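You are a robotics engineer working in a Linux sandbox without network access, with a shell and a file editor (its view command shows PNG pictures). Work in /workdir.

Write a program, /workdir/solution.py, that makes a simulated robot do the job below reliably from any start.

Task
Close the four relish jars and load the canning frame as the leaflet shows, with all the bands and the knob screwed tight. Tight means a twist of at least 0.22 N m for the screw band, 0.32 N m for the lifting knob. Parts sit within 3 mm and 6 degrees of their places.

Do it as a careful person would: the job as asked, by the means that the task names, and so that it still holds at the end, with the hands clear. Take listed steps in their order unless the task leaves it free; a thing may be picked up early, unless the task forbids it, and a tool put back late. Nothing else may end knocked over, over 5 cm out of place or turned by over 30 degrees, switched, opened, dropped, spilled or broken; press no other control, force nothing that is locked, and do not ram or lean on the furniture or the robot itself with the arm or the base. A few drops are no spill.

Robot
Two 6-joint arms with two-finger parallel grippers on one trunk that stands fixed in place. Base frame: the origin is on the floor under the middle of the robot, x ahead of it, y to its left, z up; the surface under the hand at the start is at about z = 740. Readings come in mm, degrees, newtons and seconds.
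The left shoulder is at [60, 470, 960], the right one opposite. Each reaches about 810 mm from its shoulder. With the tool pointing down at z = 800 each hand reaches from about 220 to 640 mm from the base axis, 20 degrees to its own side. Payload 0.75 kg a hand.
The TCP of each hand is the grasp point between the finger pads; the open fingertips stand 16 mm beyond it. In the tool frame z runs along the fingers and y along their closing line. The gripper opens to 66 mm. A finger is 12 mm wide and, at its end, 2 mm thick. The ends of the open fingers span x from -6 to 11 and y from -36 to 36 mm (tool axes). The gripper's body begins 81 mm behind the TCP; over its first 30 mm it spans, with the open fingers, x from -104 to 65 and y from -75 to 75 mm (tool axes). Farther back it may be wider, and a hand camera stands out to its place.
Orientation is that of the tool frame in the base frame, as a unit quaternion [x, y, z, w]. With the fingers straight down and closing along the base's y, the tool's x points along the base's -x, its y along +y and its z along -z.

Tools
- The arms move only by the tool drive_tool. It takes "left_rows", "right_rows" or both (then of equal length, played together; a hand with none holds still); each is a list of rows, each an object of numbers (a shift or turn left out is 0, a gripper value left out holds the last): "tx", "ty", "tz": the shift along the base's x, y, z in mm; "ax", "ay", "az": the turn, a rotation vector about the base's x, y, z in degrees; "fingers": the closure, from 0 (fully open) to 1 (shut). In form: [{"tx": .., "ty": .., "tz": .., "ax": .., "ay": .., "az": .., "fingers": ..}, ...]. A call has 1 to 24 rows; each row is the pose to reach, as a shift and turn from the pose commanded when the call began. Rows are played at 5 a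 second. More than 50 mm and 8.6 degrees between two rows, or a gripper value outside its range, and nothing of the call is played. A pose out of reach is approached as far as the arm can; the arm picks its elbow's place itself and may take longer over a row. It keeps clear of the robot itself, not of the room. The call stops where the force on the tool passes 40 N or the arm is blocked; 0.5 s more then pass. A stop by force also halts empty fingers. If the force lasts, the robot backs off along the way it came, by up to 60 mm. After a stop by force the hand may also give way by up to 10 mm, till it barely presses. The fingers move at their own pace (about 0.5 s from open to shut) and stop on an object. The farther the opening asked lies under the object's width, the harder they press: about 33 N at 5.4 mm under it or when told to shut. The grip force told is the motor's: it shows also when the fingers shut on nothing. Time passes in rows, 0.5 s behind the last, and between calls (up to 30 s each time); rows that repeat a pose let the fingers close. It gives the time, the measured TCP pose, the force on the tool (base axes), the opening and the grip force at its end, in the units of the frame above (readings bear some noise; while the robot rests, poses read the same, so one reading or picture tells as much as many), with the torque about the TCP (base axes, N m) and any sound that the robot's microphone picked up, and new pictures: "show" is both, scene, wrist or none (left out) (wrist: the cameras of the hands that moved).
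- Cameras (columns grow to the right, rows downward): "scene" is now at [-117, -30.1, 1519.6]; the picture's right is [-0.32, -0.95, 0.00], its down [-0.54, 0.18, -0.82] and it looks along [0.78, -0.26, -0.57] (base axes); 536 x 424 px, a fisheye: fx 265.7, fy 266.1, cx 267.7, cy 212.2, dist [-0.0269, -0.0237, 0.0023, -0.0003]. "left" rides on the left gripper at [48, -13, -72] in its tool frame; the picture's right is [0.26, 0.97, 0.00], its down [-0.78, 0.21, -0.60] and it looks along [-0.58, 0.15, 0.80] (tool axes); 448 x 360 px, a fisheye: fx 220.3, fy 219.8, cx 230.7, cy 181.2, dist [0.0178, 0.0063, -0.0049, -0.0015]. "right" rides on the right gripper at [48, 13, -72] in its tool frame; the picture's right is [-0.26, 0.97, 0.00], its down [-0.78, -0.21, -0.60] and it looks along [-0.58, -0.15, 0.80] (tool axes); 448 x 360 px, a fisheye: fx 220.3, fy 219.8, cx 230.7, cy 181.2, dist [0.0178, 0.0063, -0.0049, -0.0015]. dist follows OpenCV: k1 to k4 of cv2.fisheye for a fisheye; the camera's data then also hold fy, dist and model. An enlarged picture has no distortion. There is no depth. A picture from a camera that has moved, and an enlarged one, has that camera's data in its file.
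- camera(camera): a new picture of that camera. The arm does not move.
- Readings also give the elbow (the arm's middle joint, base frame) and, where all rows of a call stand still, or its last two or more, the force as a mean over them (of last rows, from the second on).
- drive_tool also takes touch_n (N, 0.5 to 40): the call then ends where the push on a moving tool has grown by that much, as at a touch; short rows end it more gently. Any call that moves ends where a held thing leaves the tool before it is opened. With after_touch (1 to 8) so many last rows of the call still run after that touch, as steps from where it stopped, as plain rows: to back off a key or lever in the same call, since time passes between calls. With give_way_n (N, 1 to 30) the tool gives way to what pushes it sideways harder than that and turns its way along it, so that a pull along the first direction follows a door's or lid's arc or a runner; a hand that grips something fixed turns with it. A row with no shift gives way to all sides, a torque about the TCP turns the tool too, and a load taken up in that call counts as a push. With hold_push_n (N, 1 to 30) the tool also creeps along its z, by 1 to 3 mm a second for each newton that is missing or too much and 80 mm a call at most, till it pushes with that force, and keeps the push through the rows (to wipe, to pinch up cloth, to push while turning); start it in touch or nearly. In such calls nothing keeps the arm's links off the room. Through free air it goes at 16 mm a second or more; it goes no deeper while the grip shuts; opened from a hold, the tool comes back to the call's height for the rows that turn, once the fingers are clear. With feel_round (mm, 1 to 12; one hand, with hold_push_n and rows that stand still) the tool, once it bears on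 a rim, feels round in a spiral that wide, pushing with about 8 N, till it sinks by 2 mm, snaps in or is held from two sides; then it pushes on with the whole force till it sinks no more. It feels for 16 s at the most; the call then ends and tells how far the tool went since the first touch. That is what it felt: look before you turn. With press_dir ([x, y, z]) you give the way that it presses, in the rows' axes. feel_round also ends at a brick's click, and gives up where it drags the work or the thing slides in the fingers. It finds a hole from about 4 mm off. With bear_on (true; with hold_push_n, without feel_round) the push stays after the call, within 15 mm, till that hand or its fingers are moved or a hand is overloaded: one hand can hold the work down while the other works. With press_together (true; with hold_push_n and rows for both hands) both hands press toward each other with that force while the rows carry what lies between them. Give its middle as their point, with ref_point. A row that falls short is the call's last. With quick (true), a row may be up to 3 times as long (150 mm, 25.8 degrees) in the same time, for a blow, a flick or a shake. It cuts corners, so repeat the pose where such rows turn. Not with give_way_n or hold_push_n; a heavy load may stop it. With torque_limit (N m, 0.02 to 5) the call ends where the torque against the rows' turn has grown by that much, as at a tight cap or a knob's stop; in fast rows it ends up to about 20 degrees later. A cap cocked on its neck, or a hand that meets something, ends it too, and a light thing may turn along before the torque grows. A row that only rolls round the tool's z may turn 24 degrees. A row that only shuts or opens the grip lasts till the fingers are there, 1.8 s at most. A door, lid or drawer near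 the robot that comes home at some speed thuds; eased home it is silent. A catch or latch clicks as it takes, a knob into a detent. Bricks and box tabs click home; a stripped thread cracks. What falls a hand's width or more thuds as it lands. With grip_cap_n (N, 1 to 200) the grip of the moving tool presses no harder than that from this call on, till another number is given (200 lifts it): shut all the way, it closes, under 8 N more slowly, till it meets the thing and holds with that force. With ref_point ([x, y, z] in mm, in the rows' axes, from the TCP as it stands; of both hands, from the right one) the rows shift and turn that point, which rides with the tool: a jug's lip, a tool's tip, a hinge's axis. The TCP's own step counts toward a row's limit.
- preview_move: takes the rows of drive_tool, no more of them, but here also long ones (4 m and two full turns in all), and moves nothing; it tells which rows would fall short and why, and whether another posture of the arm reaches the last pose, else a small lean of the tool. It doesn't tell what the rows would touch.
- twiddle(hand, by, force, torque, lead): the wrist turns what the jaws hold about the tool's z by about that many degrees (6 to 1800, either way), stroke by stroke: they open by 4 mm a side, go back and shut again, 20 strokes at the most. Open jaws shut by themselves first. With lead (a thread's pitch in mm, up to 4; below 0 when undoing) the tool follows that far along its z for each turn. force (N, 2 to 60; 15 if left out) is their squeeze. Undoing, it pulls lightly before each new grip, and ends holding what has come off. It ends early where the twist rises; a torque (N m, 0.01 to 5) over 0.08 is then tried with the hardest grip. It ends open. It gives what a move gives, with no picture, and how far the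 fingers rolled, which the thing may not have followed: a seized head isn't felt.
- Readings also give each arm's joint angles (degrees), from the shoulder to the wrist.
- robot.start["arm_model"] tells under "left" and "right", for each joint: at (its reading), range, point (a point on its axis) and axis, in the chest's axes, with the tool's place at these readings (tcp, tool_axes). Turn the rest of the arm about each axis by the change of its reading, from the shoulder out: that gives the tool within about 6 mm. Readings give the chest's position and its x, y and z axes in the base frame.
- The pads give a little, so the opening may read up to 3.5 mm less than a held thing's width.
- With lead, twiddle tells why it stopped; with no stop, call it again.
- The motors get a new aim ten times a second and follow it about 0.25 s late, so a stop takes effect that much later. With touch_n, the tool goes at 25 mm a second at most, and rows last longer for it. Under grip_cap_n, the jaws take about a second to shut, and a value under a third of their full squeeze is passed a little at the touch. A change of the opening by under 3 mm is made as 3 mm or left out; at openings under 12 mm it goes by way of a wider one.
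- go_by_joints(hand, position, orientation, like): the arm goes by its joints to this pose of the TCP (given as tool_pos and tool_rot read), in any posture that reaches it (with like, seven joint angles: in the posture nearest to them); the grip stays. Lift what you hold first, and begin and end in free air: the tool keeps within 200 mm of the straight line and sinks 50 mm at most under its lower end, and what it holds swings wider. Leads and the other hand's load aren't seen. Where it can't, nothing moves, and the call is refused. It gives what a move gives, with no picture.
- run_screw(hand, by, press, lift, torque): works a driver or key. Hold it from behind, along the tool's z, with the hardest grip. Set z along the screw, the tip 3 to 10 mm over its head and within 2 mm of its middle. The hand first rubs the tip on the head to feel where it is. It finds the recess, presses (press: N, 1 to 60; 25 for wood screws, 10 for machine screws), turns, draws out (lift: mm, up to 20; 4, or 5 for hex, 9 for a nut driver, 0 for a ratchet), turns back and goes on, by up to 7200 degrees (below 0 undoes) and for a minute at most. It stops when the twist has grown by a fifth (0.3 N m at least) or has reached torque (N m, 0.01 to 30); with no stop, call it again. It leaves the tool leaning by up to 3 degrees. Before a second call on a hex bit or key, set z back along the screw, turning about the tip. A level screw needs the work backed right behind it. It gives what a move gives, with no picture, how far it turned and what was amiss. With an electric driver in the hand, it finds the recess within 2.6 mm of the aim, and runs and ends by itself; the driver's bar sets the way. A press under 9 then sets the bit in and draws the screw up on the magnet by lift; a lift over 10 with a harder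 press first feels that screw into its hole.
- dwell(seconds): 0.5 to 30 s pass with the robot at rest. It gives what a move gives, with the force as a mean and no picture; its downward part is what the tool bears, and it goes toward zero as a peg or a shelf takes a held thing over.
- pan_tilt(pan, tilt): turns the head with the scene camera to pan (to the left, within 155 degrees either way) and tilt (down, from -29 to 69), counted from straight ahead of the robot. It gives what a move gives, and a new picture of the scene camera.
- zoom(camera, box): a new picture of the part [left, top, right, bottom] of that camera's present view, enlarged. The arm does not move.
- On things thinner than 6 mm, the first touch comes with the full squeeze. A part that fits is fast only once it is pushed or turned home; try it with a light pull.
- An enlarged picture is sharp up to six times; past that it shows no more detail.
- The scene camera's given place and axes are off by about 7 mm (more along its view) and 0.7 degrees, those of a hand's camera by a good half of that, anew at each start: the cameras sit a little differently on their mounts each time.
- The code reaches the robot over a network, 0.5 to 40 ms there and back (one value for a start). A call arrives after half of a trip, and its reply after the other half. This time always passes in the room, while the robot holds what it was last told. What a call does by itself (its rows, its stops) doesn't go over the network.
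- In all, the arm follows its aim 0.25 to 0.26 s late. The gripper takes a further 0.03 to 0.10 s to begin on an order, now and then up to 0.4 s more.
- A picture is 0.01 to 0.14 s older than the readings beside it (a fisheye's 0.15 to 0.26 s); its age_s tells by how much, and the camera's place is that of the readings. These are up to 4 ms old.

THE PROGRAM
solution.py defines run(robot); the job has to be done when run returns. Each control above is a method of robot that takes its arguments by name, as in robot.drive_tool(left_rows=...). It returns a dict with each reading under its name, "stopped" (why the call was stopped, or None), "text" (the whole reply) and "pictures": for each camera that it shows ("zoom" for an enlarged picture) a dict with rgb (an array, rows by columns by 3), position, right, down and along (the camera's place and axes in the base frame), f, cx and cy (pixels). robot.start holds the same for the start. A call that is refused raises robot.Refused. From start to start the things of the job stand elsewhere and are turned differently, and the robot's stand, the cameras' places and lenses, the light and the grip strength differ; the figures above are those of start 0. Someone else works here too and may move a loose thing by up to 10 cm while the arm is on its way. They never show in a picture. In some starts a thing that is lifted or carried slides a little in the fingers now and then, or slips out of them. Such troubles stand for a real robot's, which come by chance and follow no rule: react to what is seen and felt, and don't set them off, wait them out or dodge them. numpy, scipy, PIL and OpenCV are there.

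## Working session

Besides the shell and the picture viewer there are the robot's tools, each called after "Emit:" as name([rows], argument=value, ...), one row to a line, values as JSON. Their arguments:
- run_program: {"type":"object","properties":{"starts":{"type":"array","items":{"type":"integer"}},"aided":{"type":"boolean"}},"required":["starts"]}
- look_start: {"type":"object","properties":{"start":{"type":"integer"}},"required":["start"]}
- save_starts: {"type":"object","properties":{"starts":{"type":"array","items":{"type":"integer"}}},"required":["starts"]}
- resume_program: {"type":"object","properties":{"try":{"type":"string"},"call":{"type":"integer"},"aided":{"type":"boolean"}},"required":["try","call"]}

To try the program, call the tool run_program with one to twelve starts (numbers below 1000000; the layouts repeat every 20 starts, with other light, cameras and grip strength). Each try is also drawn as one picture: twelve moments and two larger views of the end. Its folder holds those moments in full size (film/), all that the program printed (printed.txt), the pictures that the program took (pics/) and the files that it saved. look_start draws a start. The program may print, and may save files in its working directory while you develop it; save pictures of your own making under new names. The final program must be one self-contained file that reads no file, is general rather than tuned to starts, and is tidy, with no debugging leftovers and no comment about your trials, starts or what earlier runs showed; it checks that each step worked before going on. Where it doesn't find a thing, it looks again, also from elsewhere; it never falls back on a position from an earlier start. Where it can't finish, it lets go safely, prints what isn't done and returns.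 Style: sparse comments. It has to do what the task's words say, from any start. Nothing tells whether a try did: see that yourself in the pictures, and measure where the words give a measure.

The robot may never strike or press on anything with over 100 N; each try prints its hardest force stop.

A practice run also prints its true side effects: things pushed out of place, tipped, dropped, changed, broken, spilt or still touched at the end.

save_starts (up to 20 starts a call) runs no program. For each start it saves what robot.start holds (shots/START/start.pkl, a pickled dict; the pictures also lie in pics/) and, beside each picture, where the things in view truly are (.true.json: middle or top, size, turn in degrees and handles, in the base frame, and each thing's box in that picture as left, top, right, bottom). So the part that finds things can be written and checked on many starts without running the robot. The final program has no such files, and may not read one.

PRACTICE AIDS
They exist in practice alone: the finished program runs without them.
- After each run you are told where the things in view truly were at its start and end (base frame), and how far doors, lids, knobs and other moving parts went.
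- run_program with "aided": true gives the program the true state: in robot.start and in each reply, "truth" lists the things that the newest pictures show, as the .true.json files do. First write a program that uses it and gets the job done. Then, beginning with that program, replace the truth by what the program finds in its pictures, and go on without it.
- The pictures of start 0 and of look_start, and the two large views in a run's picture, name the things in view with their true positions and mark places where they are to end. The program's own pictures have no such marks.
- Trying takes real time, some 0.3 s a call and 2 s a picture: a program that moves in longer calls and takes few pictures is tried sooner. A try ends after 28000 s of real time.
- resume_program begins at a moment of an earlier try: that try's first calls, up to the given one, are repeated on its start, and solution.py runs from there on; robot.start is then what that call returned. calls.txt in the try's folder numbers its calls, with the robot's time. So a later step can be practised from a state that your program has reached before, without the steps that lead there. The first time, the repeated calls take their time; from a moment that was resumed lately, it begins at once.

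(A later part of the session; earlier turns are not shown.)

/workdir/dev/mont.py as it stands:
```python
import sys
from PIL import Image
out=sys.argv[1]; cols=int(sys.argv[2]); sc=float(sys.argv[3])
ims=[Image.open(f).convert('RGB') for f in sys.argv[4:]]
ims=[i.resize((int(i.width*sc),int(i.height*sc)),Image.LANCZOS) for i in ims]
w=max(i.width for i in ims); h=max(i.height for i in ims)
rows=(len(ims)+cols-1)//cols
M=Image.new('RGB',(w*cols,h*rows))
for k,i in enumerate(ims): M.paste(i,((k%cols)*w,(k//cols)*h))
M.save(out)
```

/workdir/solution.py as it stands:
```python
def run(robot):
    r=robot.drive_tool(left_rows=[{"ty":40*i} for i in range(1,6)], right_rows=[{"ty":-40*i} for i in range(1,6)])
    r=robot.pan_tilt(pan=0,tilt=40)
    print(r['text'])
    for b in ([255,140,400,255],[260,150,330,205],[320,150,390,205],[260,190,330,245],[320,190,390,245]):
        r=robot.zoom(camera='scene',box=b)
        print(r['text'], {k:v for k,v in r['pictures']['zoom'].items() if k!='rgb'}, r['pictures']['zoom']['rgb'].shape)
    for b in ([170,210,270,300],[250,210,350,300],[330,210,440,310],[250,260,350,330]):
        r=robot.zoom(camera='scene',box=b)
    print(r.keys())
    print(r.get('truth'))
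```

View /workdir/tmp/a.png

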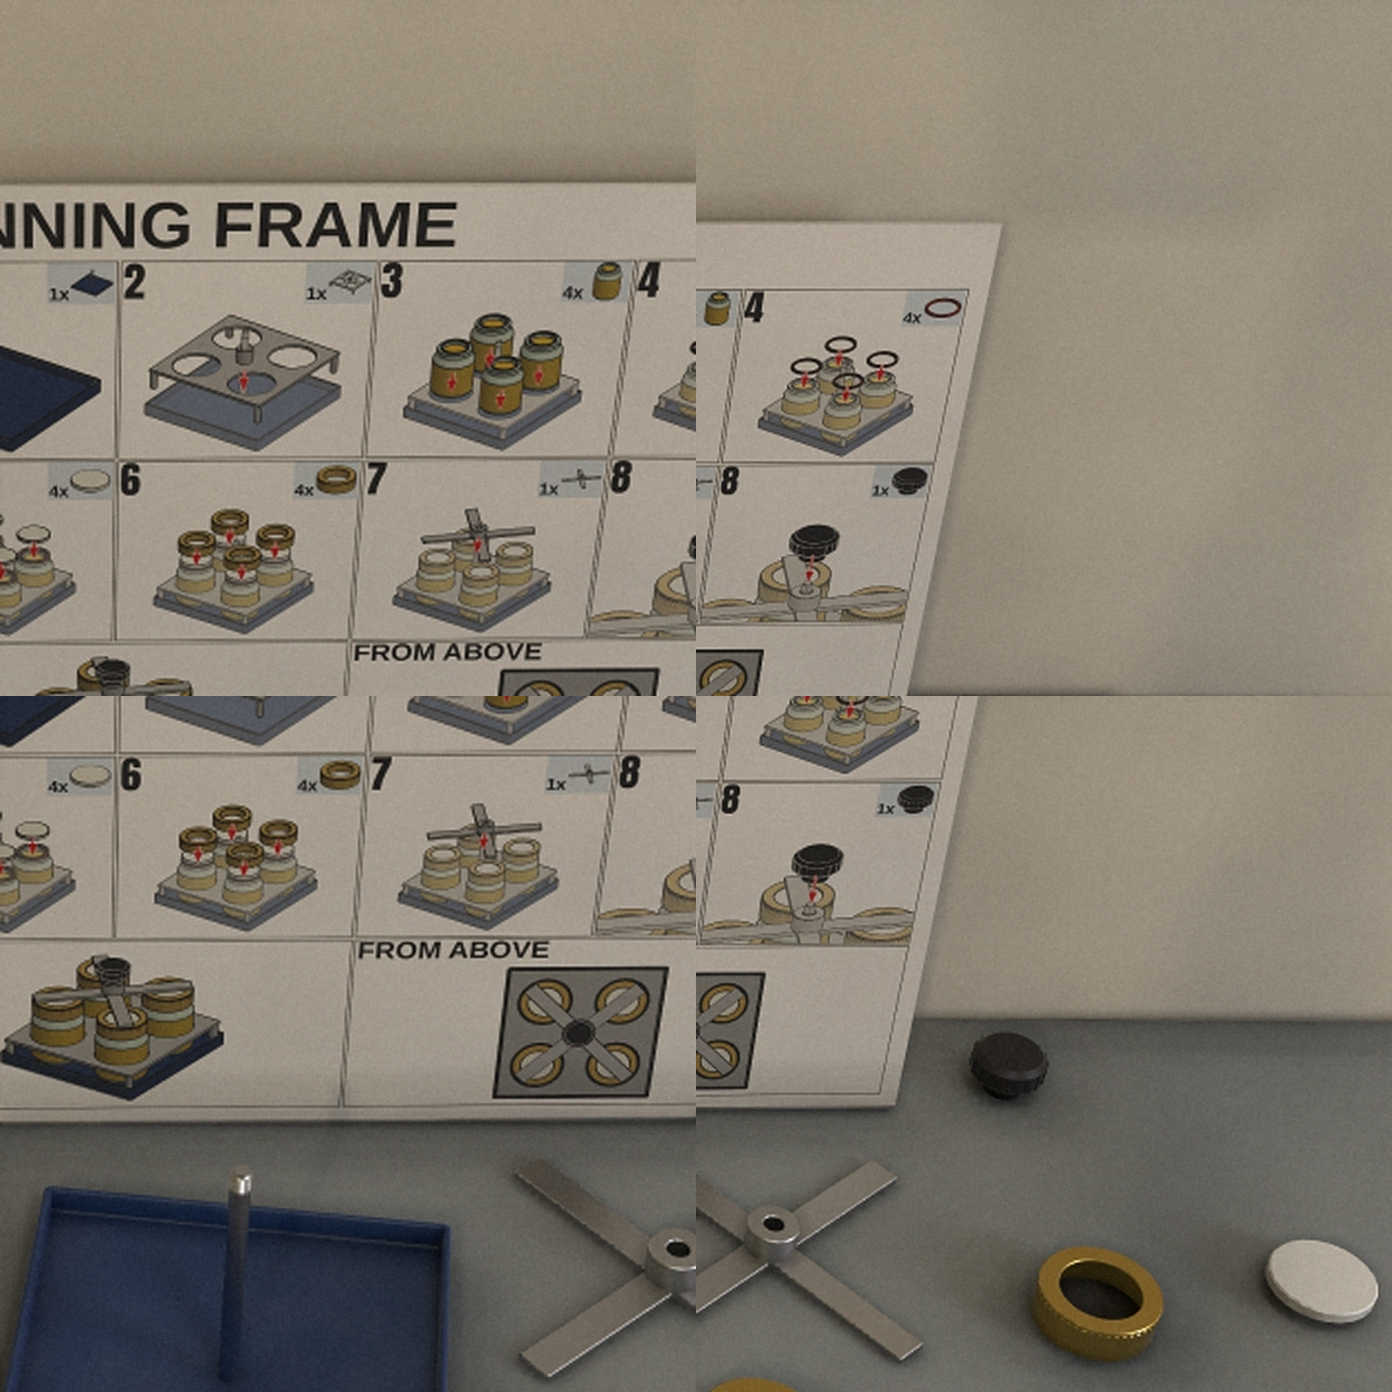

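View /workdir/tmp/b.png

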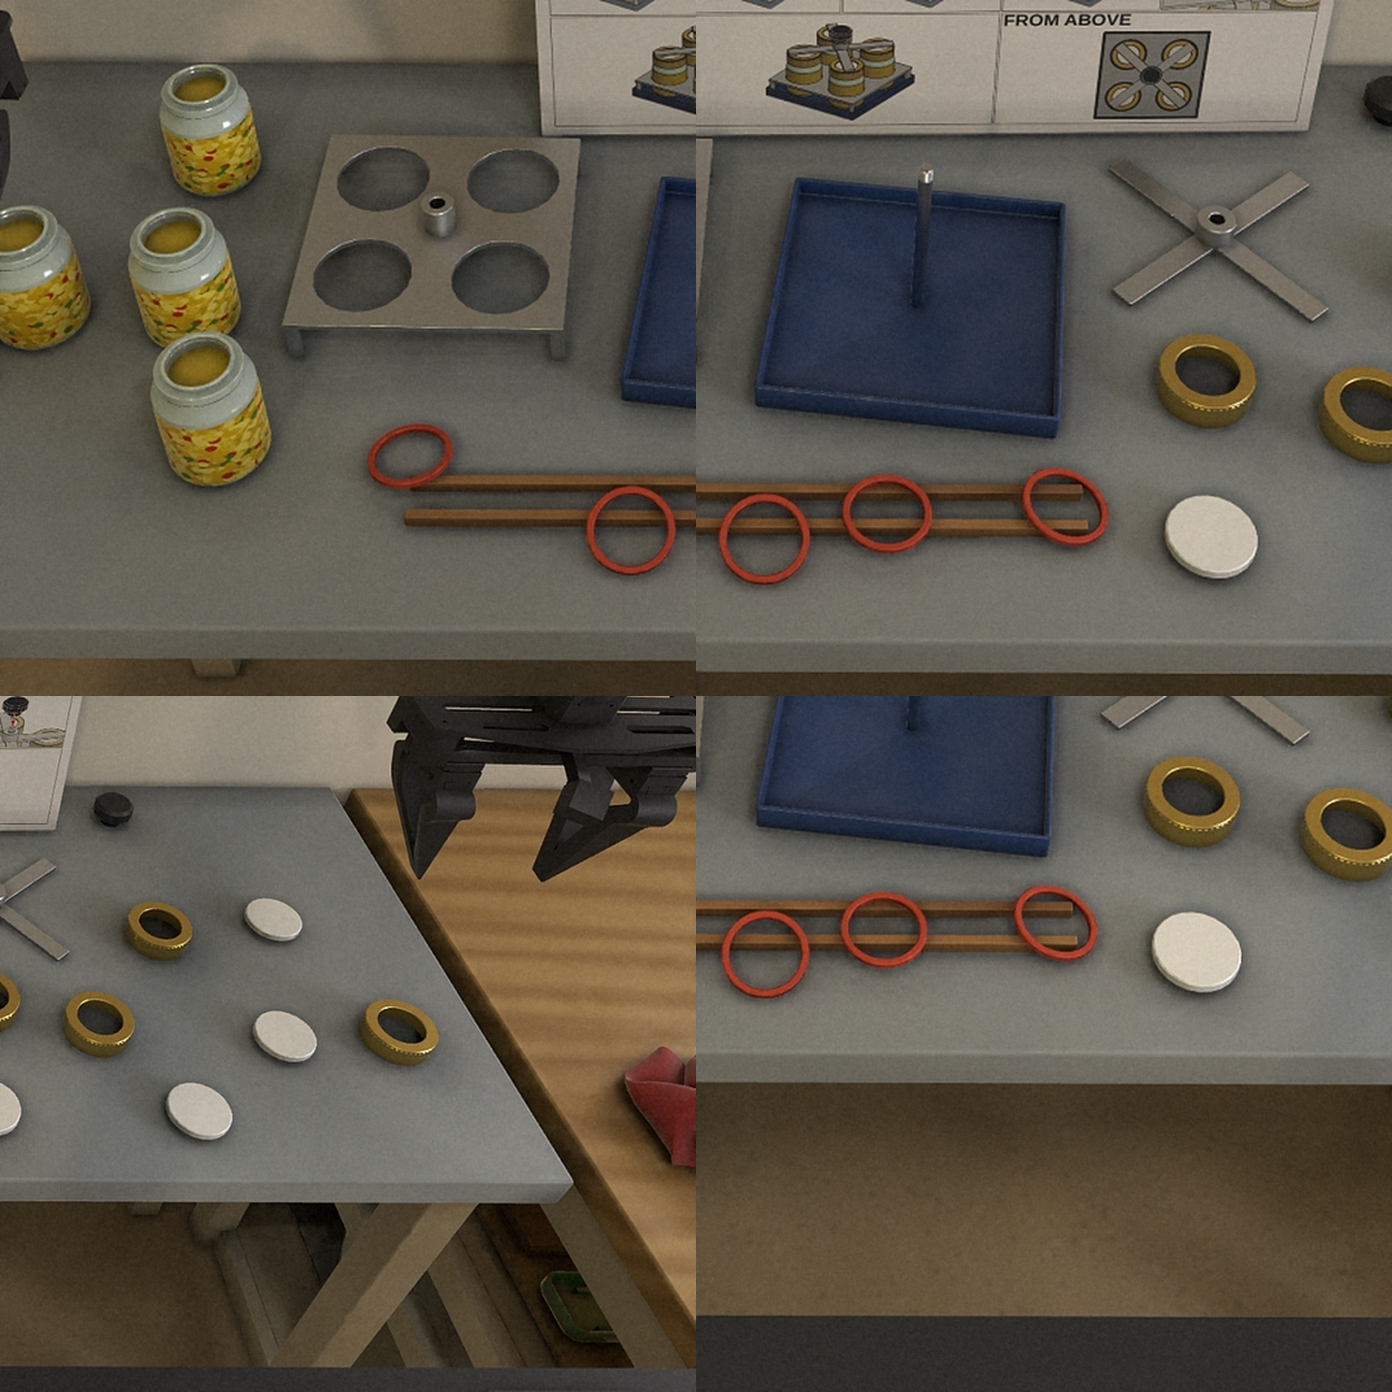

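```bash
cd /workdir; cat > dev/stats.py <<'E'
import json,collections,pickle,numpy as np
for s in range(20):
    T={}
    for c in ('scene','left','right'):
        for t in json.load(open(f'shots/{s}/pics/000_{c}.true.json'))['things']:
            T[(t['name'],tuple(t['centre']))]=t
    d=collections.defaultdict(list)
    for (n,c),t in T.items(): d[n].append((int(c[0]),int(c[1]),int(c[2]),int(t['yaw']),t['tilt']))
    st=pickle.load(open(f'shots/{s}/start.pkl','rb'))
    print(s, st['left_tool_pos'],st['right_tool_pos'],st['chest position'])
    for n in sorted(d):
        if n in('canning frame base','jar spacer plate','hold-down cross'): print('   ',n,[(a[0],a[1],a[2],a[3]) for a in d[n]],end='')
    print()
    for n in sorted(d):
        if n in('canning frame base','jar spacer plate','hold-down cross'): continue
        print('   ',n,[(a[0],a[1],a[4]) if 'ring' in n else a[:2] for a in d[n]])
sizes=collections.defaultdict(set)
for s in range(20):
    for c in ('scene','left','right'):
        for t in json.load(open(f'shots/{s}/pics/000_{c}.true.json'))['things']:
            sizes[t['name']].add(tuple(t['size']))
print(sizes)
E
python3 dev/stats.py; python3 dev/mont.py tmp/a.png 4 0.75 $(for i in $(seq 0 19); do echo shots/$i/pics/000_scene.png; done)
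```

```text
0 [326.0, 137.3, 1035.0] [413.4, -224.4, 1008.0] [0.1, -0.0, 960.2]
    canning frame base [(576, -3, 799, -94)]    hold-down cross [(618, -231, 749, -93)]    jar spacer plate [(566, 228, 765, 8)]
    corn relish jar [(646, 394), (524, 381), (420, 412), (729, 354)]
    jar lid [(409, -175), (419, -286), (654, -450), (399, -519)]
    screw band [(499, -150)]
    sealing ring [(405, 196, 11), (401, 89, 14), (429, -4, 0), (407, -88, 11)]
1 [277.6, 84.9, 1076.4] [351.8, -227.0, 1069.0] [-0.1, -0.1, 959.9]
    canning frame base [(569, -65, 799, 173)]    hold-down cross [(628, -252, 749, -96)]    jar spacer plate [(606, 143, 765, -91)]
    corn relish jar [(685, 301), (556, 288), (557, 378), (461, 252)]
    jar lid [(406, -210), (602, -497), (404, -369), (474, -460)]
    screw band [(508, -225)]
    sealing ring [(453, 145, 11), (404, 22, 16), (419, -42, 0), (426, -136, 12)]
2 [286.0, 50.5, 1051.1] [295.8, -195.8, 1111.1] [0.1, 0.2, 960.1]
    canning frame base [(556, -20, 799, -95)]    hold-down cross [(630, -230, 749, -90)]    jar spacer plate [(578, 177, 765, -83)]
    corn relish jar [(726, 340), (494, 443), (603, 322), (417, 334)]
    jar lid [(406, -493), (526, -505), (439, -377), (490, -254)]
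    screw band [(403, -171)]
    sealing ring [(430, 224, 0), (425, 87, 0), (425, 9, 0), (423, -65, 0)]
3 [322.7, 146.5, 1007.6] [277.3, -85.9, 1055.0] [-0.1, -0.1, 960.0]
    canning frame base [(614, 28, 799, -91)]    hold-down cross [(621, -144, 749, -89)]    jar spacer plate [(606, 242, 765, -96)]
    corn relish jar [(742, 272), (523, 503), (631, 430), (428, 436)]
    jar lid [(412, -107), (410, -211), (425, -310), (629, -325)]
    screw band [(497, -114)]
    sealing ring [(422, 270, 0), (430, 163, 0), (463, 65, 0), (425, -22, 0)]
4 [400.7, 247.5, 1036.1] [326.4, -137.8, 1008.1] [0.1, -0.1, 960.0]
    canning frame base [(605, 70, 799, -90)]    hold-down cross [(620, -116, 749, -89)]    jar spacer plate [(577, 262, 765, -95)]
    corn relish jar [(752, 354), (673, 524), (439, 446), (554, 450)]
    jar lid [(705, -297), (497, -140), (418, -388), (415, -217)]
    screw band [(616, -323)]
    sealing ring [(426, 260, 0), (404, 183, 16), (422, 94, 0), (425, 31, 0)]
5 [315.5, 161.3, 1036.2] [347.7, -64.9, 1006.7] [0.2, 0.1, 959.9]
    canning frame base [(577, 134, 799, -98)]    hold-down cross [(626, -102, 749, -93)]    jar spacer plate [(595, 333, 765, -93)]
    corn relish jar [(641, 476), (609, 600), (429, 390), (542, 483)]
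    jar lid [(595, -231), (411, -31), (597, -331), (412, -176)]
    screw band [(498, -18)]
    sealing ring [(426, 301, 0), (427, 223, 0), (423, 158, 0), (404, 77, 16)]
6 [313.3, 165.4, 1046.8] [277.8, -83.4, 1059.2] [0.0, -0.1, 960.0]
    canning frame base [(555, 20, 799, -90)]    hold-down cross [(575, -162, 749, -92)]    jar spacer plate [(544, 227, 765, 175)]
    corn relish jar [(636, 394), (477, 398), (411, 490), (393, 302)]
    jar lid [(388, -134), (362, -239), (510, -285), (401, -463)]
    screw band [(455, -115)]
    sealing ring [(390, 213, 20), (375, 125, 0), (373, 51, 0), (370, -25, 0)]
7 [300.9, 186.9, 1081.1] [346.2, -72.6, 1006.9] [0.1, -0.2, 959.8]
    canning frame base [(582, 68, 799, -109)]    hold-down cross [(628, -132, 749, -85)]    jar spacer plate [(612, 299, 765, -87)]
    corn relish jar [(737, 431), (437, 517), (442, 405), (679, 532)]
    jar lid [(395, -87), (492, -294), (420, -264), (443, -389)]
    screw band [(723, -309)]
    sealing ring [(439, 318, 0), (447, 227, 15), (408, 110, 19), (403, 6, 11)]
8 [289.0, 29.0, 1051.3] [345.4, -236.4, 1068.2] [0.2, 0.1, 960.0]
    canning frame base [(591, -68, 799, -86)]    hold-down cross [(624, -258, 749, -83)]    jar spacer plate [(576, 154, 765, -79)]
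    corn relish jar [(487, 307), (636, 338), (733, 304), (400, 301)]
    jar lid [(430, -292), (485, -410), (393, -395), (619, -577)]
    screw band [(503, -221)]
    sealing ring [(424, 157, 12), (427, 46, 0), (425, -41, 0), (405, -137, 11)]
9 [333.1, 119.0, 1037.7] [320.0, -150.5, 1040.3] [0.1, -0.1, 960.2]
    canning frame base [(584, -16, 799, -95)]    hold-down cross [(631, -220, 749, -91)]    jar spacer plate [(607, 175, 765, -89)]
    corn relish jar [(701, 411), (460, 327), (471, 440), (585, 425)]
    jar lid [(430, -381), (413, -300), (718, -506), (598, -494)]
    screw band [(414, -168)]
    sealing ring [(442, 209, 11), (447, 82, 15), (424, 15, 0), (425, -52, 0)]
10 [352.7, 225.7, 1054.0] [332.4, -121.7, 1039.8] [-0.0, -0.0, 959.9]
    canning frame base [(602, 86, 799, -97)]    hold-down cross [(637, -106, 749, -92)]    jar spacer plate [(597, 297, 765, -85)]
    corn relish jar [(653, 525), (418, 443), (551, 439), (452, 335)]
    jar lid [(413, -45), (714, -253), (402, -279), (636, -337)]
    screw band [(486, -72)]
    sealing ring [(425, 265, 0), (423, 200, 0), (419, 123, 0), (406, 53, 17)]
11 [277.0, 88.4, 1085.4] [399.7, -221.1, 1028.2] [-0.1, -0.1, 960.0]
    canning frame base [(497, -33, 799, -91)]    hold-down cross [(530, -230, 749, -90)]    jar spacer plate [(494, 204, 765, -98)]
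    corn relish jar [(599, 361), (512, 387), (349, 320), (372, 407)]
    jar lid [(351, -257), (308, -166), (326, -511), (540, -452)]
    screw band [(309, -384)]
    sealing ring [(346, 191, 11), (305, 79, 17), (325, 2, 0), (302, -81, 14)]
12 [343.5, 84.9, 1006.3] [313.7, -164.8, 1073.3] [-0.1, -0.1, 960.1]
    canning frame base [(492, -42, 799, -93)]    hold-down cross [(530, -230, 749, -90)]    jar spacer plate [(502, 187, 765, -88)]
    corn relish jar [(562, 329), (454, 447), (312, 342), (453, 338)]
    jar lid [(333, -177), (287, -306), (379, -378), (329, -459)]
    screw band [(413, -201)]
    sealing ring [(361, 185, 10), (320, 98, 0), (325, 9, 0), (332, -96, 14)]
13 [321.7, 148.6, 1063.4] [279.3, -77.9, 1084.2] [-0.1, 0.2, 960.0]
    canning frame base [(563, -12, 799, -92)]    hold-down cross [(580, -180, 749, -90)]    jar spacer plate [(557, 235, 765, -79)]
    corn relish jar [(588, 433), (679, 490), (367, 491), (363, 295)]
    jar lid [(326, -100), (382, -179), (424, -95), (421, -451)]
    screw band [(590, -350)]
    sealing ring [(416, 204, 0), (375, 137, 0), (375, 55, 0), (352, -27, 15)]
14 [354.4, 4.3, 1005.6] [419.4, -394.7, 1087.5] [0.2, 0.1, 960.0]
    canning frame base [(468, -80, 799, 0)]    hold-down cross [(530, -288, 749, -92)]    jar spacer plate [(490, 124, 765, -94)]
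    corn relish jar [(597, 274), (341, 358), (310, 195), (585, 394)]
    jar lid [(312, -288), (484, -398), (296, -371), (324, -525)]
    screw band [(407, -222)]
    sealing ring [(330, 102, 0), (325, 37, 0), (306, -51, 17), (301, -144, 11)]
15 [315.9, 160.9, 1068.4] [282.4, -66.0, 1083.6] [-0.1, 0.0, 959.8]
    canning frame base [(558, 29, 799, -3)]    hold-down cross [(617, -159, 749, -86)]    jar spacer plate [(612, 235, 765, -90)]
    corn relish jar [(700, 447), (589, 387), (441, 459), (469, 351)]
    jar lid [(412, -85), (432, -167), (398, -257), (473, -462)]
    screw band [(505, -115)]
    sealing ring [(477, 267, 0), (407, 137, 17), (425, 59, 0), (421, -10, 0)]
16 [332.2, 122.6, 1008.0] [259.7, -128.5, 1097.5] [0.2, -0.0, 960.1]
    canning frame base [(516, -1, 799, 89)]    hold-down cross [(580, -230, 749, -90)]    jar spacer plate [(562, 185, 765, -90)]
    corn relish jar [(591, 322), (660, 447), (503, 421), (414, 326)]
    jar lid [(445, -133), (474, -507), (358, -341), (345, -261)]
    screw band [(353, -155)]
    sealing ring [(385, 212, 11), (375, 87, 0), (354, 17, 16), (373, -66, 0)]
17 [339.4, 102.1, 1007.3] [347.4, -233.2, 1059.5] [0.0, 0.0, 960.2]
    canning frame base [(611, -22, 799, -88)]    hold-down cross [(630, -230, 749, -90)]    jar spacer plate [(581, 173, 765, -6)]
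    corn relish jar [(490, 315), (735, 312), (575, 330), (388, 306)]
    jar lid [(497, -221), (405, -146), (402, -317), (404, -490)]
    screw band [(713, -397)]
    sealing ring [(407, 167, 18), (445, 86, 17), (442, 19, 18), (445, -65, 17)]
18 [277.8, 83.9, 1084.4] [360.1, -212.9, 1044.3] [0.1, 0.0, 959.8]
    canning frame base [(567, -32, 799, -87)]    hold-down cross [(629, -225, 749, -92)]    jar spacer plate [(580, 192, 765, 115)]
    corn relish jar [(743, 244), (559, 394), (703, 435), (452, 395)]
    jar lid [(406, -282), (400, -189), (529, -365), (549, -516)]
    screw band [(501, -165)]
    sealing ring [(425, 165, 0), (404, 92, 16), (425, 9, 0), (409, -95, 11)]
19 [334.9, 115.0, 1007.2] [277.5, -84.3, 1084.1] [-0.2, -0.2, 960.0]
    canning frame base [(510, 23, 799, -94)]    hold-down cross [(567, -171, 749, -88)]    jar spacer plate [(549, 231, 765, -96)]
    corn relish jar [(508, 490), (620, 440), (525, 379), (432, 377)]
    jar lid [(375, -102), (373, -205), (446, -203), (362, -412)]
    screw band [(447, -122)]
    sealing ring [(349, 259, 11), (379, 160, 0), (372, 65, 0), (375, -2, 0)]
defaultdict(<class 'set'>, {'canning frame base': {(170.0, 170.0, 118.0)}, 'jar spacer plate': {(162.0, 162.0, 50.0)}, 'corn relish jar': {(56.0, 56.0, 75.0)}, 'sealing ring': {(47.0, 47.0, 4.0)}, 'jar lid': {(47.0, 47.0, 12.0)}, 'hold-down cross': {(129.0, 129.0, 18.0)}, 'screw band': {(54.0, 54.0, 19.0)}})
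```

View /workdir/tmp/a.png

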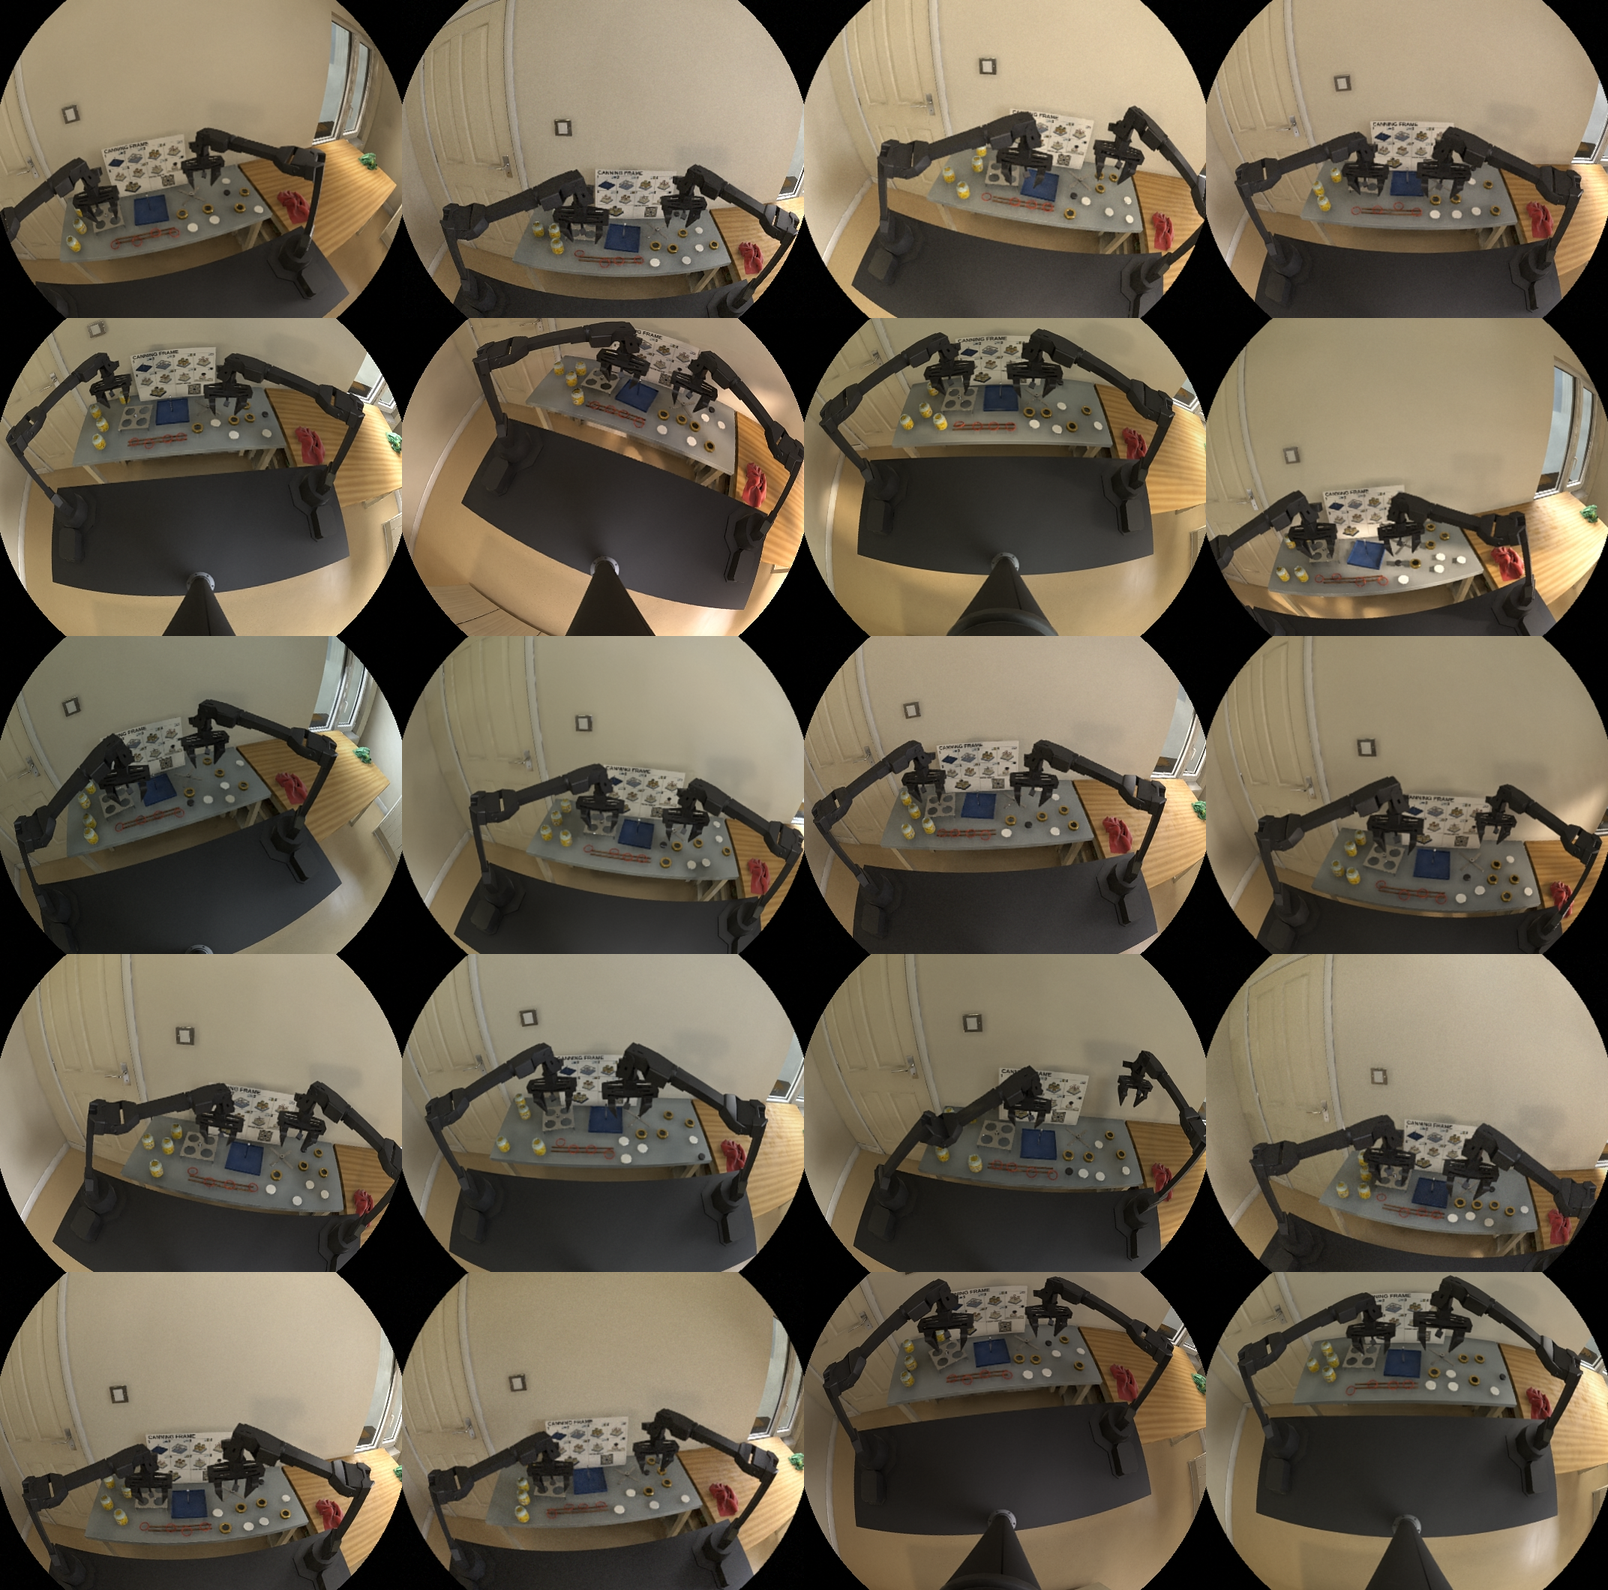

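```bash
cd /workdir; cat > dev/lib0.py <<'E'
import numpy as np, pickle, time
from scipy.spatial.transform import Rotation as Rot
SH={'left':np.array([60.,470,960]),'right':np.array([60.,-470,960])}
DOWN=np.array([[-1.,0,0],[0,1,0],[0,0,-1]])
def rv(v): return Rot.from_rotvec(np.radians(v)).as_matrix()
def tov(R): return np.degrees(Rot.from_matrix(R).as_rotvec())
def radial(h,p): return np.degrees(np.arctan2(p[1]-SH[h][1],p[0]-SH[h][0]))
def ori(head,tilt=0,roll=0):
    return rv([0,0,head])@rv([0,-tilt,0])@DOWN@rv([0,0,roll])
LOG=[]
class Bot:
    def __init__(s,robot):
        s.r=robot; s.last=dict(robot.start); s.cmd={}
        for h in SH: s.cmd[h]=s.pose(h)
    def pose(s,h):
        return np.array(s.last[h+'_tool_pos']),Rot.from_quat(s.last[h+'_tool_rot']).as_matrix()
    def call(s,name,tag='',**k):
        r=getattr(s.r,name)(**k)
        s.last.update({a:b for a,b in r.items()})
        LOG.append(dict(name=name,tag=tag,args=k,rep=r,state={a:b for a,b in s.last.items() if a not in('pictures','text','arm_model')},cmd={h:(c[0].copy(),c[1].copy()) for h,c in s.cmd.items()}))
        return r
    def go(s,h,p,R,f=None,step=40,astep=8,hold=1,**k):
        p0,R0=s.cmd[h]; d=np.array(p,float)-p0; w=tov(R@R0.T)
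        n=int(max(1,np.ceil(np.linalg.norm(d)/step),np.ceil(np.linalg.norm(w)/astep)))
        i=0
        while i<n:
            m=min(n-i,24-hold)
            rows=[]
            for j in list(range(1,m+1))+[m]*(hold if i+m==n else 0):
                a=d*j/n; b=w*j/n
                row=dict(tx=a[0],ty=a[1],tz=a[2],ax=b[0],ay=b[1],az=b[2])
                if f is not None: row['fingers']=f
                rows.append({x:float(y) for x,y in row.items()})
            i+=m
            s.cmd[h]=(p0+d*i/n,rv(w*i/n)@R0)
            r=s.call('drive_tool',**{h+'_rows':rows},**k)
            if r['stopped']:
                print('STOP',r['stopped']); s.cmd[h]=s.pose(h); break
        return r
    def err(s,h):
        p,R=s.pose(h); c,C=s.cmd[h]
        return np.round(p-c,1),np.round(tov(R@C.T),1)
    def show(s,h,t=''):
        print(t,h,'pos',s.last[h+'_tool_pos'],'err',*s.err(h),'F',s.last[h+'_wrist_force'],'M',s.last[h+'_moment'],'gap',s.last[h+'_finger_gap'],s.last[h+'_finger_force'],'q',s.last[h+'_joint angles'])
def save(): pickle.dump(LOG,open('log.pkl','wb'))
def things(r,name): return [t for t in r['truth'] if name in t['name']]
E
cat > dev/e1.py <<'E'
def run(robot):
    b=Bot(robot); T=robot.start
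    def look(h,p,tilt=0,roll=0,tag=''):
        b.go(h,p,ori(radial(h,p),tilt,roll)); b.show(h,tag)
        b.call('camera',camera=h,tag=tag)
    b.go('right',[330,-470,1000],ori(0))
    look('left',[480,120,900],0,0,'plate')
    b.call('zoom',camera='left',box=[100,50,360,310])
    look('left',[540,130,830],20,0,'plate')
    b.call('zoom',camera='left',box=[100,50,360,310])
    look('left',[461,252,880],0,0,'jar')
    b.call('zoom',camera='left',box=[100,20,360,280])
    look('left',[400,240,840],30,0,'jar')
    b.call('zoom',camera='left',box=[100,20,360,280])
    look('left',[404,22,830],0,0,'ring')
    look('left',[404,22,790],0,0,'ring')
    b.call('zoom',camera='left',box=[100,20,360,280])
    for f in (0.3,0.7,1):
        b.go('left',*b.cmd['left'],f=f,hold=3); b.show('left')
        b.call('camera',camera='left')
    b.go('left',[404,22,950],b.cmd['left'][1],f=0)
    look('left',[330,470,1000],0,0,'home')
    look('right',[406,-210,850],0,0,'lid')
    look('right',[406,-210,790],0,0,'lid')
    b.call('zoom',camera='right',box=[100,20,360,280])
    look('right',[450,-290,790],35,0,'band')
    b.call('zoom',camera='right',box=[100,20,360,280])
    look('right',[600,-255,800],20,0,'cross')
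    b.call('zoom',camera='right',box=[100,20,360,280])
    look('right',[700,-320,800],35,0,'knob')
    b.call('zoom',camera='right',box=[100,20,360,280])
    look('right',[520,-150,900],30,0,'base')
    look('right',[540,-100,880],35,0,'base')
    b.call('zoom',camera='right',box=[100,20,360,280])
    save()
E
cat dev/lib0.py dev/e1.py > solution.py
```

```text
(no output)
```

Emit:
run_program(starts=[1], aided=true)

```text
start 1: the program ran to its end; ended at 33 s after 46 calls; force stops 0; side effects: none; picture: runs/004_start1/film.png
truly, at the start (base frame, mm): canning frame base middle [569.0, -65.0, 799.0], turned 173.0 degrees; jar spacer plate middle [606.0, 143.0, 765.0], turned -91.0 degrees; corn relish jar middle [685.0, 301.0, 778.0], turned 83.0 degrees; sealing ring middle [453.0, 145.0, 746.0], turned -110.0 degrees; jar lid middle [406.0, -210.0, 746.0], turned 161.0 degrees; corn relish jar middle [556.0, 288.0, 778.0], turned 78.0 degrees; sealing ring middle [404.0, 22.0, 748.0], turned -88.0 degrees; jar lid middle [602.0, -497.0, 746.0], turned 77.0 degrees; corn relish jar middle [557.0, 378.0, 778.0], turned 162.0 degrees; sealing ring middle [419.0, -42.0, 750.0], turned -90.0 degrees; jar lid middle [404.0, -369.0, 746.0], turned -84.0 degrees; corn relish jar middle [461.0, 252.0, 778.0], turned 85.0 degrees; sealing ring middle [426.0, -136.0, 747.0], turned -87.0 degrees; jar lid middle [474.0, -460.0, 746.0], turned -26.0 degrees; hold-down cross middle [628.0, -252.0, 749.0], turned -96.0 degrees; screw band middle [508.0, -225.0, 749.0], turned 78.0 degrees
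truly, at the end (base frame, mm): canning frame base middle [569.0, -65.0, 799.0], turned 173.0 degrees; jar spacer plate middle [606.0, 143.0, 765.0], turned -91.0 degrees; corn relish jar middle [685.0, 301.0, 778.0], turned 83.0 degrees; sealing ring middle [453.0, 145.0, 746.0], turned -110.0 degrees; jar lid middle [406.0, -210.0, 746.0], turned 161.0 degrees; corn relish jar middle [556.0, 288.0, 778.0], turned 78.0 degrees; sealing ring middle [404.0, 22.0, 748.0], turned -88.0 degrees; jar lid middle [602.0, -497.0, 746.0], turned 77.0 degrees; corn relish jar middle [557.0, 378.0, 778.0], turned 162.0 degrees; sealing ring middle [419.0, -42.0, 750.0], turned -90.0 degrees; jar lid middle [404.0, -369.0, 746.0], turned -84.0 degrees; corn relish jar middle [461.0, 252.0, 778.0], turned 85.0 degrees; sealing ring middle [426.0, -136.0, 747.0], turned -87.0 degrees; hold-down cross middle [628.0, -252.0, 749.0], turned -96.0 degrees; screw band middle [508.0, -225.0, 749.0], turned 78.0 degrees; screw band middle [587.0, -390.0, 749.0], turned 138.0 degrees
.03, -0.12, 0.01] gap 66.0 0.0 q [28.3, 27.2, 0.0, 88.5, 1.1, 65.8, -1.1]
jar left pos [397.7, 244.7, 835.6] err [-2.3  4.7 -4.4] [ 0.2  1.8 -0.2] F [3.2, -2.5, -1.4] M [0.04, 0.11, -0.04] gap 66.0 0.0 q [33.0, 11.7, 0.0, 128.5, 7.1, 11.7, -7.7]
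ring left pos [403.5, 27.3, 831.3] err [-0.5  5.3  1.3] [-0.3  0.9  0.4] F [-4.4, 6.0, 0.2] M [-0.07, -0.06, 0.01] gap 66.0 0.0 q [51.9, 50.9, 0.0, 53.0, 0.9, 76.5, -0.5]
ring left pos [405.7, 24.5, 795.5] err [1.7 2.5 5.5] [-0.7  0.6  0. ] F [1.2, -2.6, 1.2] M [0.11, 0.03, -0.01] gap 66.0 0.0 q [51.9, 54.1, 0.0, 53.8, 1.0, 72.0, -0.8]
 left pos [405.0, 24.9, 794.0] err [1.  2.9 4. ] [-0.6  0.8  0.2] F [-0.4, 1.1, 1.0] M [-0.01, 0.0, -0.05] gap 46.0 0.0 q [51.9, 54.3, 0.0, 53.8, 1.1, 72.0, -0.8]
 left pos [404.9, 24.9, 793.1] err [0.9 2.9 3.1] [-0.6  0.9  0.2] F [-1.2, 2.5, 0.8] M [-0.05, 0.01, 0.0] gap 20.0 0.1 q [51.9, 54.4, 0.0, 53.8, 1.0, 72.0, -0.8]
 left pos [405.0, 25.0, 792.9] err [1.  3.  2.9] [-0.5  0.8  0.2] F [-3.1, 2.7, 0.3] M [-0.07, -0.03, 0.03] gap 0.0 26.0 q [51.9, 54.4, 0.0, 53.7, 1.0, 72.0, -0.8]
home left pos [329.9, 469.0, 1003.6] err [-0.1 -1.   3.6] [-1.   0.7 -0.1] F [4.0, -0.6, 0.5] M [0.0, -0.12, 0.02] gap 66.0 0.2 q [-0.4, -15.2, 0.0, 117.1, 1.0, 78.8, -0.8]
lid right pos [401.8, -214.0, 854.9] err [-4.2 -4.   4.9] [ 0.1  0.7 -0.7] F [-4.1, -2.7, 0.6] M [-0.04, 0.09, 0.01] gap 66.0 0.0 q [36.6, 23.3, 0.0, 98.3, 0.6, 58.9, -0.1]
lid right pos [406.4, -210.5, 797.7] err [ 0.4 -0.5  7.7] [ 0.7  0.  -0.2] F [1.2, 0.0, 1.0] M [-0.09, 0.08, 0.0] gap 66.0 0.1 q [36.6, 30.0, 0.0, 100.1, 0.8, 49.6, -0.7]
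band right pos [445.8, -290.6, 783.0] err [-4.2 -0.6 -7. ] [-0.   1.3  0.6] F [3.1, 0.6, -1.1] M [-0.04, 0.09, 0.0] gap 66.0 0.0 q [24.6, 23.0, 0.0, 128.7, -8.4, -5.5, 8.0]
cross right pos [460.0, -286.9, 790.5] err [-140.   -31.9   -9.5] [  5.6 -12.    2.7] F [-2.5, -1.6, 1.5] M [0.08, -0.08, 0.04] gap 66.0 0.1 q [24.4, 23.1, 0.0, 125.1, -17.2, -1.4, 17.3]
knob right pos [559.3, -350.3, 788.3] err [-140.7  -30.3  -11.7] [  3.  -12.7   3.1] F [-2.8, -0.6, 1.9] M [-0.05, 0.08, 0.0] gap 66.0 0.0 q [12.6, 32.7, 0.0, 116.6, -8.1, -17.4, 5.0]
base right pos [382.3, -185.2, 878.6] err [-137.7  -35.2  -21.4] [ 6.6 -9.7  2.9] F [0.8, -0.8, -0.8] M [0.02, 0.0, 0.05] gap 66.0 0.1 q [43.4, 7.2, 0.0, 130.7, 98.2, -4.1, -94.3]
base right pos [402.5, -134.5, 869.8] err [-137.5  -34.5  -10.2] [  7.9 -10.4   2.9] F [-1.7, -1.7, 1.4] M [-0.05, 0.07, 0.01] gap 66.0 0.1 q [46.4, 15.6, 0.0, 124.3, 31.3, -9.0, -27.3]
```

```bash
cd /workdir; d=$(ls -d runs/* | tail -1); ls $d $d/pics | grep -v json | tr '\n' ' '; cat $d/printed.txt
```

```text
runs/004_start1: calls.txt film film.png log.pkl pics printed.txt solution.py  runs/004_start1/pics: 000_left.png 000_right.png 000_scene.png 003_left.png 004_zoom.png 007_left.png 008_zoom.png 010_left.png 011_zoom.png 013_left.png 014_zoom.png 017_left.png 019_left.png 020_zoom.png 022_left.png 024_left.png 027_left.png 030_left.png 033_right.png 035_right.png 036_zoom.png 038_right.png 039_zoom.png 041_right.png 042_zoom.png 045_right.png 046_zoom.png 048_right.png 050_right.png 051_zoom.png plate left pos [473.7, 123.8, 901.2] err [-6.3  3.8  1.2] [-0.2  1.1  0. ] F [-5.2, 4.7, -1.2] M [0.08, 0.07, 0.0] gap 66.0 0.1 q [39.6, 42.0, 0.0, 56.1, 0.9, 82.7, -0.4]
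plate left pos [534.5, 131.3, 830.7] err [-5.5  1.3  0.7] [-0.6  1.  -0.5] F [2.5, -0.7, 0.9] M [0.12, 0.05, -0.01] gap 66.0 0.1 q [35.1, 41.7, 0.0, 73.1, 1.7, 45.8, -1.5]
jar left pos [459.1, 251.6, 869.4] err [ -1.9  -0.4 -10.6] [-0.1  1.8 -0.3] F [3.5, -2.9, -0.5] M [-0.03, -0.12, 0.01] gap 66.0 0.0 q [28.3, 27.2, 0.0, 88.5, 1.1, 65.8, -1.1]
jar left pos [397.7, 244.7, 835.6] err [-2.3  4.7 -4.4] [ 0.2  1.8 -0.2] F [3.2, -2.5, -1.4] M [0.04, 0.11, -0.04] gap 66.0 0.0 q [33.0, 11.7, 0.0, 128.5, 7.1, 11.7, -7.7]
ring left pos [403.5, 27.3, 831.3] err [-0.5  5.3  1.3] [-0.3  0.9  0.4] F [-4.4, 6.0, 0.2] M [-0.07, -0.06, 0.01] gap 66.0 0.0 q [51.9, 50.9, 0.0, 53.0, 0.9, 76.5, -0.5]
ring left pos [405.7, 24.5, 795.5] err [1.7 2.5 5.5] [-0.7  0.6  0. ] F [1.2, -2.6, 1.2] M [0.11, 0.03, -0.01] gap 66.0 0.0 q [51.9, 54.1, 0.0, 53.8, 1.0, 72.0, -0.8]
 left pos [405.0, 24.9, 794.0] err [1.  2.9 4. ] [-0.6  0.8  0.2] F [-0.4, 1.1, 1.0] M [-0.01, 0.0, -0.05] gap 46.0 0.0 q [51.9, 54.3, 0.0, 53.8, 1.1, 72.0, -0.8]
 left pos [404.9, 24.9, 793.1] err [0.9 2.9 3.1] [-0.6  0.9  0.2] F [-1.2, 2.5, 0.8] M [-0.05, 0.01, 0.0] gap 20.0 0.1 q [51.9, 54.4, 0.0, 53.8, 1.0, 72.0, -0.8]
 left pos [405.0, 25.0, 792.9] err [1.  3.  2.9] [-0.5  0.8  0.2] F [-3.1, 2.7, 0.3] M [-0.07, -0.03, 0.03] gap 0.0 26.0 q [51.9, 54.4, 0.0, 53.7, 1.0, 72.0, -0.8]
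home left pos [329.9, 469.0, 1003.6] err [-0.1 -1.   3.6] [-1.   0.7 -0.1] F [4.0, -0.6, 0.5] M [0.0, -0.12, 0.02] gap 66.0 0.2 q [-0.4, -15.2, 0.0, 117.1, 1.0, 78.8, -0.8]
lid right pos [401.8, -214.0, 854.9] err [-4.2 -4.   4.9] [ 0.1  0.7 -0.7] F [-4.1, -2.7, 0.6] M [-0.04, 0.09, 0.01] gap 66.0 0.0 q [36.6, 23.3, 0.0, 98.3, 0.6, 58.9, -0.1]
lid right pos [406.4, -210.5, 797.7] err [ 0.4 -0.5  7.7] [ 0.7  0.  -0.2] F [1.2, 0.0, 1.0] M [-0.09, 0.08, 0.0] gap 66.0 0.1 q [36.6, 30.0, 0.0, 100.1, 0.8, 49.6, -0.7]
band right pos [445.8, -290.6, 783.0] err [-4.2 -0.6 -7. ] [-0.   1.3  0.6] F [3.1, 0.6, -1.1] M [-0.04, 0.09, 0.0] gap 66.0 0.0 q [24.6, 23.0, 0.0, 128.7, -8.4, -5.5, 8.0]
cross right pos [460.0, -286.9, 790.5] err [-140.   -31.9   -9.5] [  5.6 -12.    2.7] F [-2.5, -1.6, 1.5] M [0.08, -0.08, 0.04] gap 66.0 0.1 q [24.4, 23.1, 0.0, 125.1, -17.2, -1.4, 17.3]
knob right pos [559.3, -350.3, 788.3] err [-140.7  -30.3  -11.7] [  3.  -12.7   3.1] F [-2.8, -0.6, 1.9] M [-0.05, 0.08, 0.0] gap 66.0 0.0 q [12.6, 32.7, 0.0, 116.6, -8.1, -17.4, 5.0]
base right pos [382.3, -185.2, 878.6] err [-137.7  -35.2  -21.4] [ 6.6 -9.7  2.9] F [0.8, -0.8, -0.8] M [0.02, 0.0, 0.05] gap 66.0 0.1 q [43.4, 7.2, 0.0, 130.7, 98.2, -4.1, -94.3]
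base right pos [402.5, -134.5, 869.8] err [-137.5  -34.5  -10.2] [  7.9 -10.4   2.9] F [-1.7, -1.7, 1.4] M [-0.05, 0.07, 0.01] gap 66.0 0.1 q [46.4, 15.6, 0.0, 124.3, 31.3, -9.0, -27.3]
```

```bash
cd /workdir; python3 -c "
import pickle
L=pickle.load(open('runs/004_start1/log.pkl','rb'))
for i,l in enumerate(L):
    if l['name']=='drive_tool' and i in (3,33,34,35,36,37): print(i,[k for k in l['rep'] if not k.startswith(('left','right'))],l['rep']['text'][:150],'...',l['rep']['text'][-350:],'\n')
"; cd runs/004_start1/pics; python3 ../../../dev/mont.py /workdir/tmp/a.png 4 1 003_left.png 004_zoom.png 007_left.png 008_zoom.png 010_left.png 011_zoom.png 013_left.png 014_zoom.png 019_left.png 020_zoom.png 024_left.png 027_left.png
```

```text
35 ['stopped', 'text', 'clock', 'chest position', 'chest axes', 'head pan, tilt', 'truth', 'pictures'] clock: 27.4
left_tool_pos: [328.3, 470.0, 1003.5]
left_tool_rot: [0.0, 1.0, -0.008, -0.008]
left_wrist_force: [2.1, 0.0, 0.4]
left_moment: [0.01, -0.0 ... 9]
right hand out of reach, approached as far as the arm can: row 1 (row 1: the arm can't take that pose from this posture; short by 24.0 mm and 2.0 degrees)
right joints allow a turn about the tool's z of: [180.0, -240.0]
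chest position: [-0.1, -0.1, 959.9]
chest axes: [[1.0, 0.0, 0.0], [0.0, 1.0, 0.0], [0.0, 0.0, 1.0]]
head pan, tilt: [3.5, 26.8] 
```

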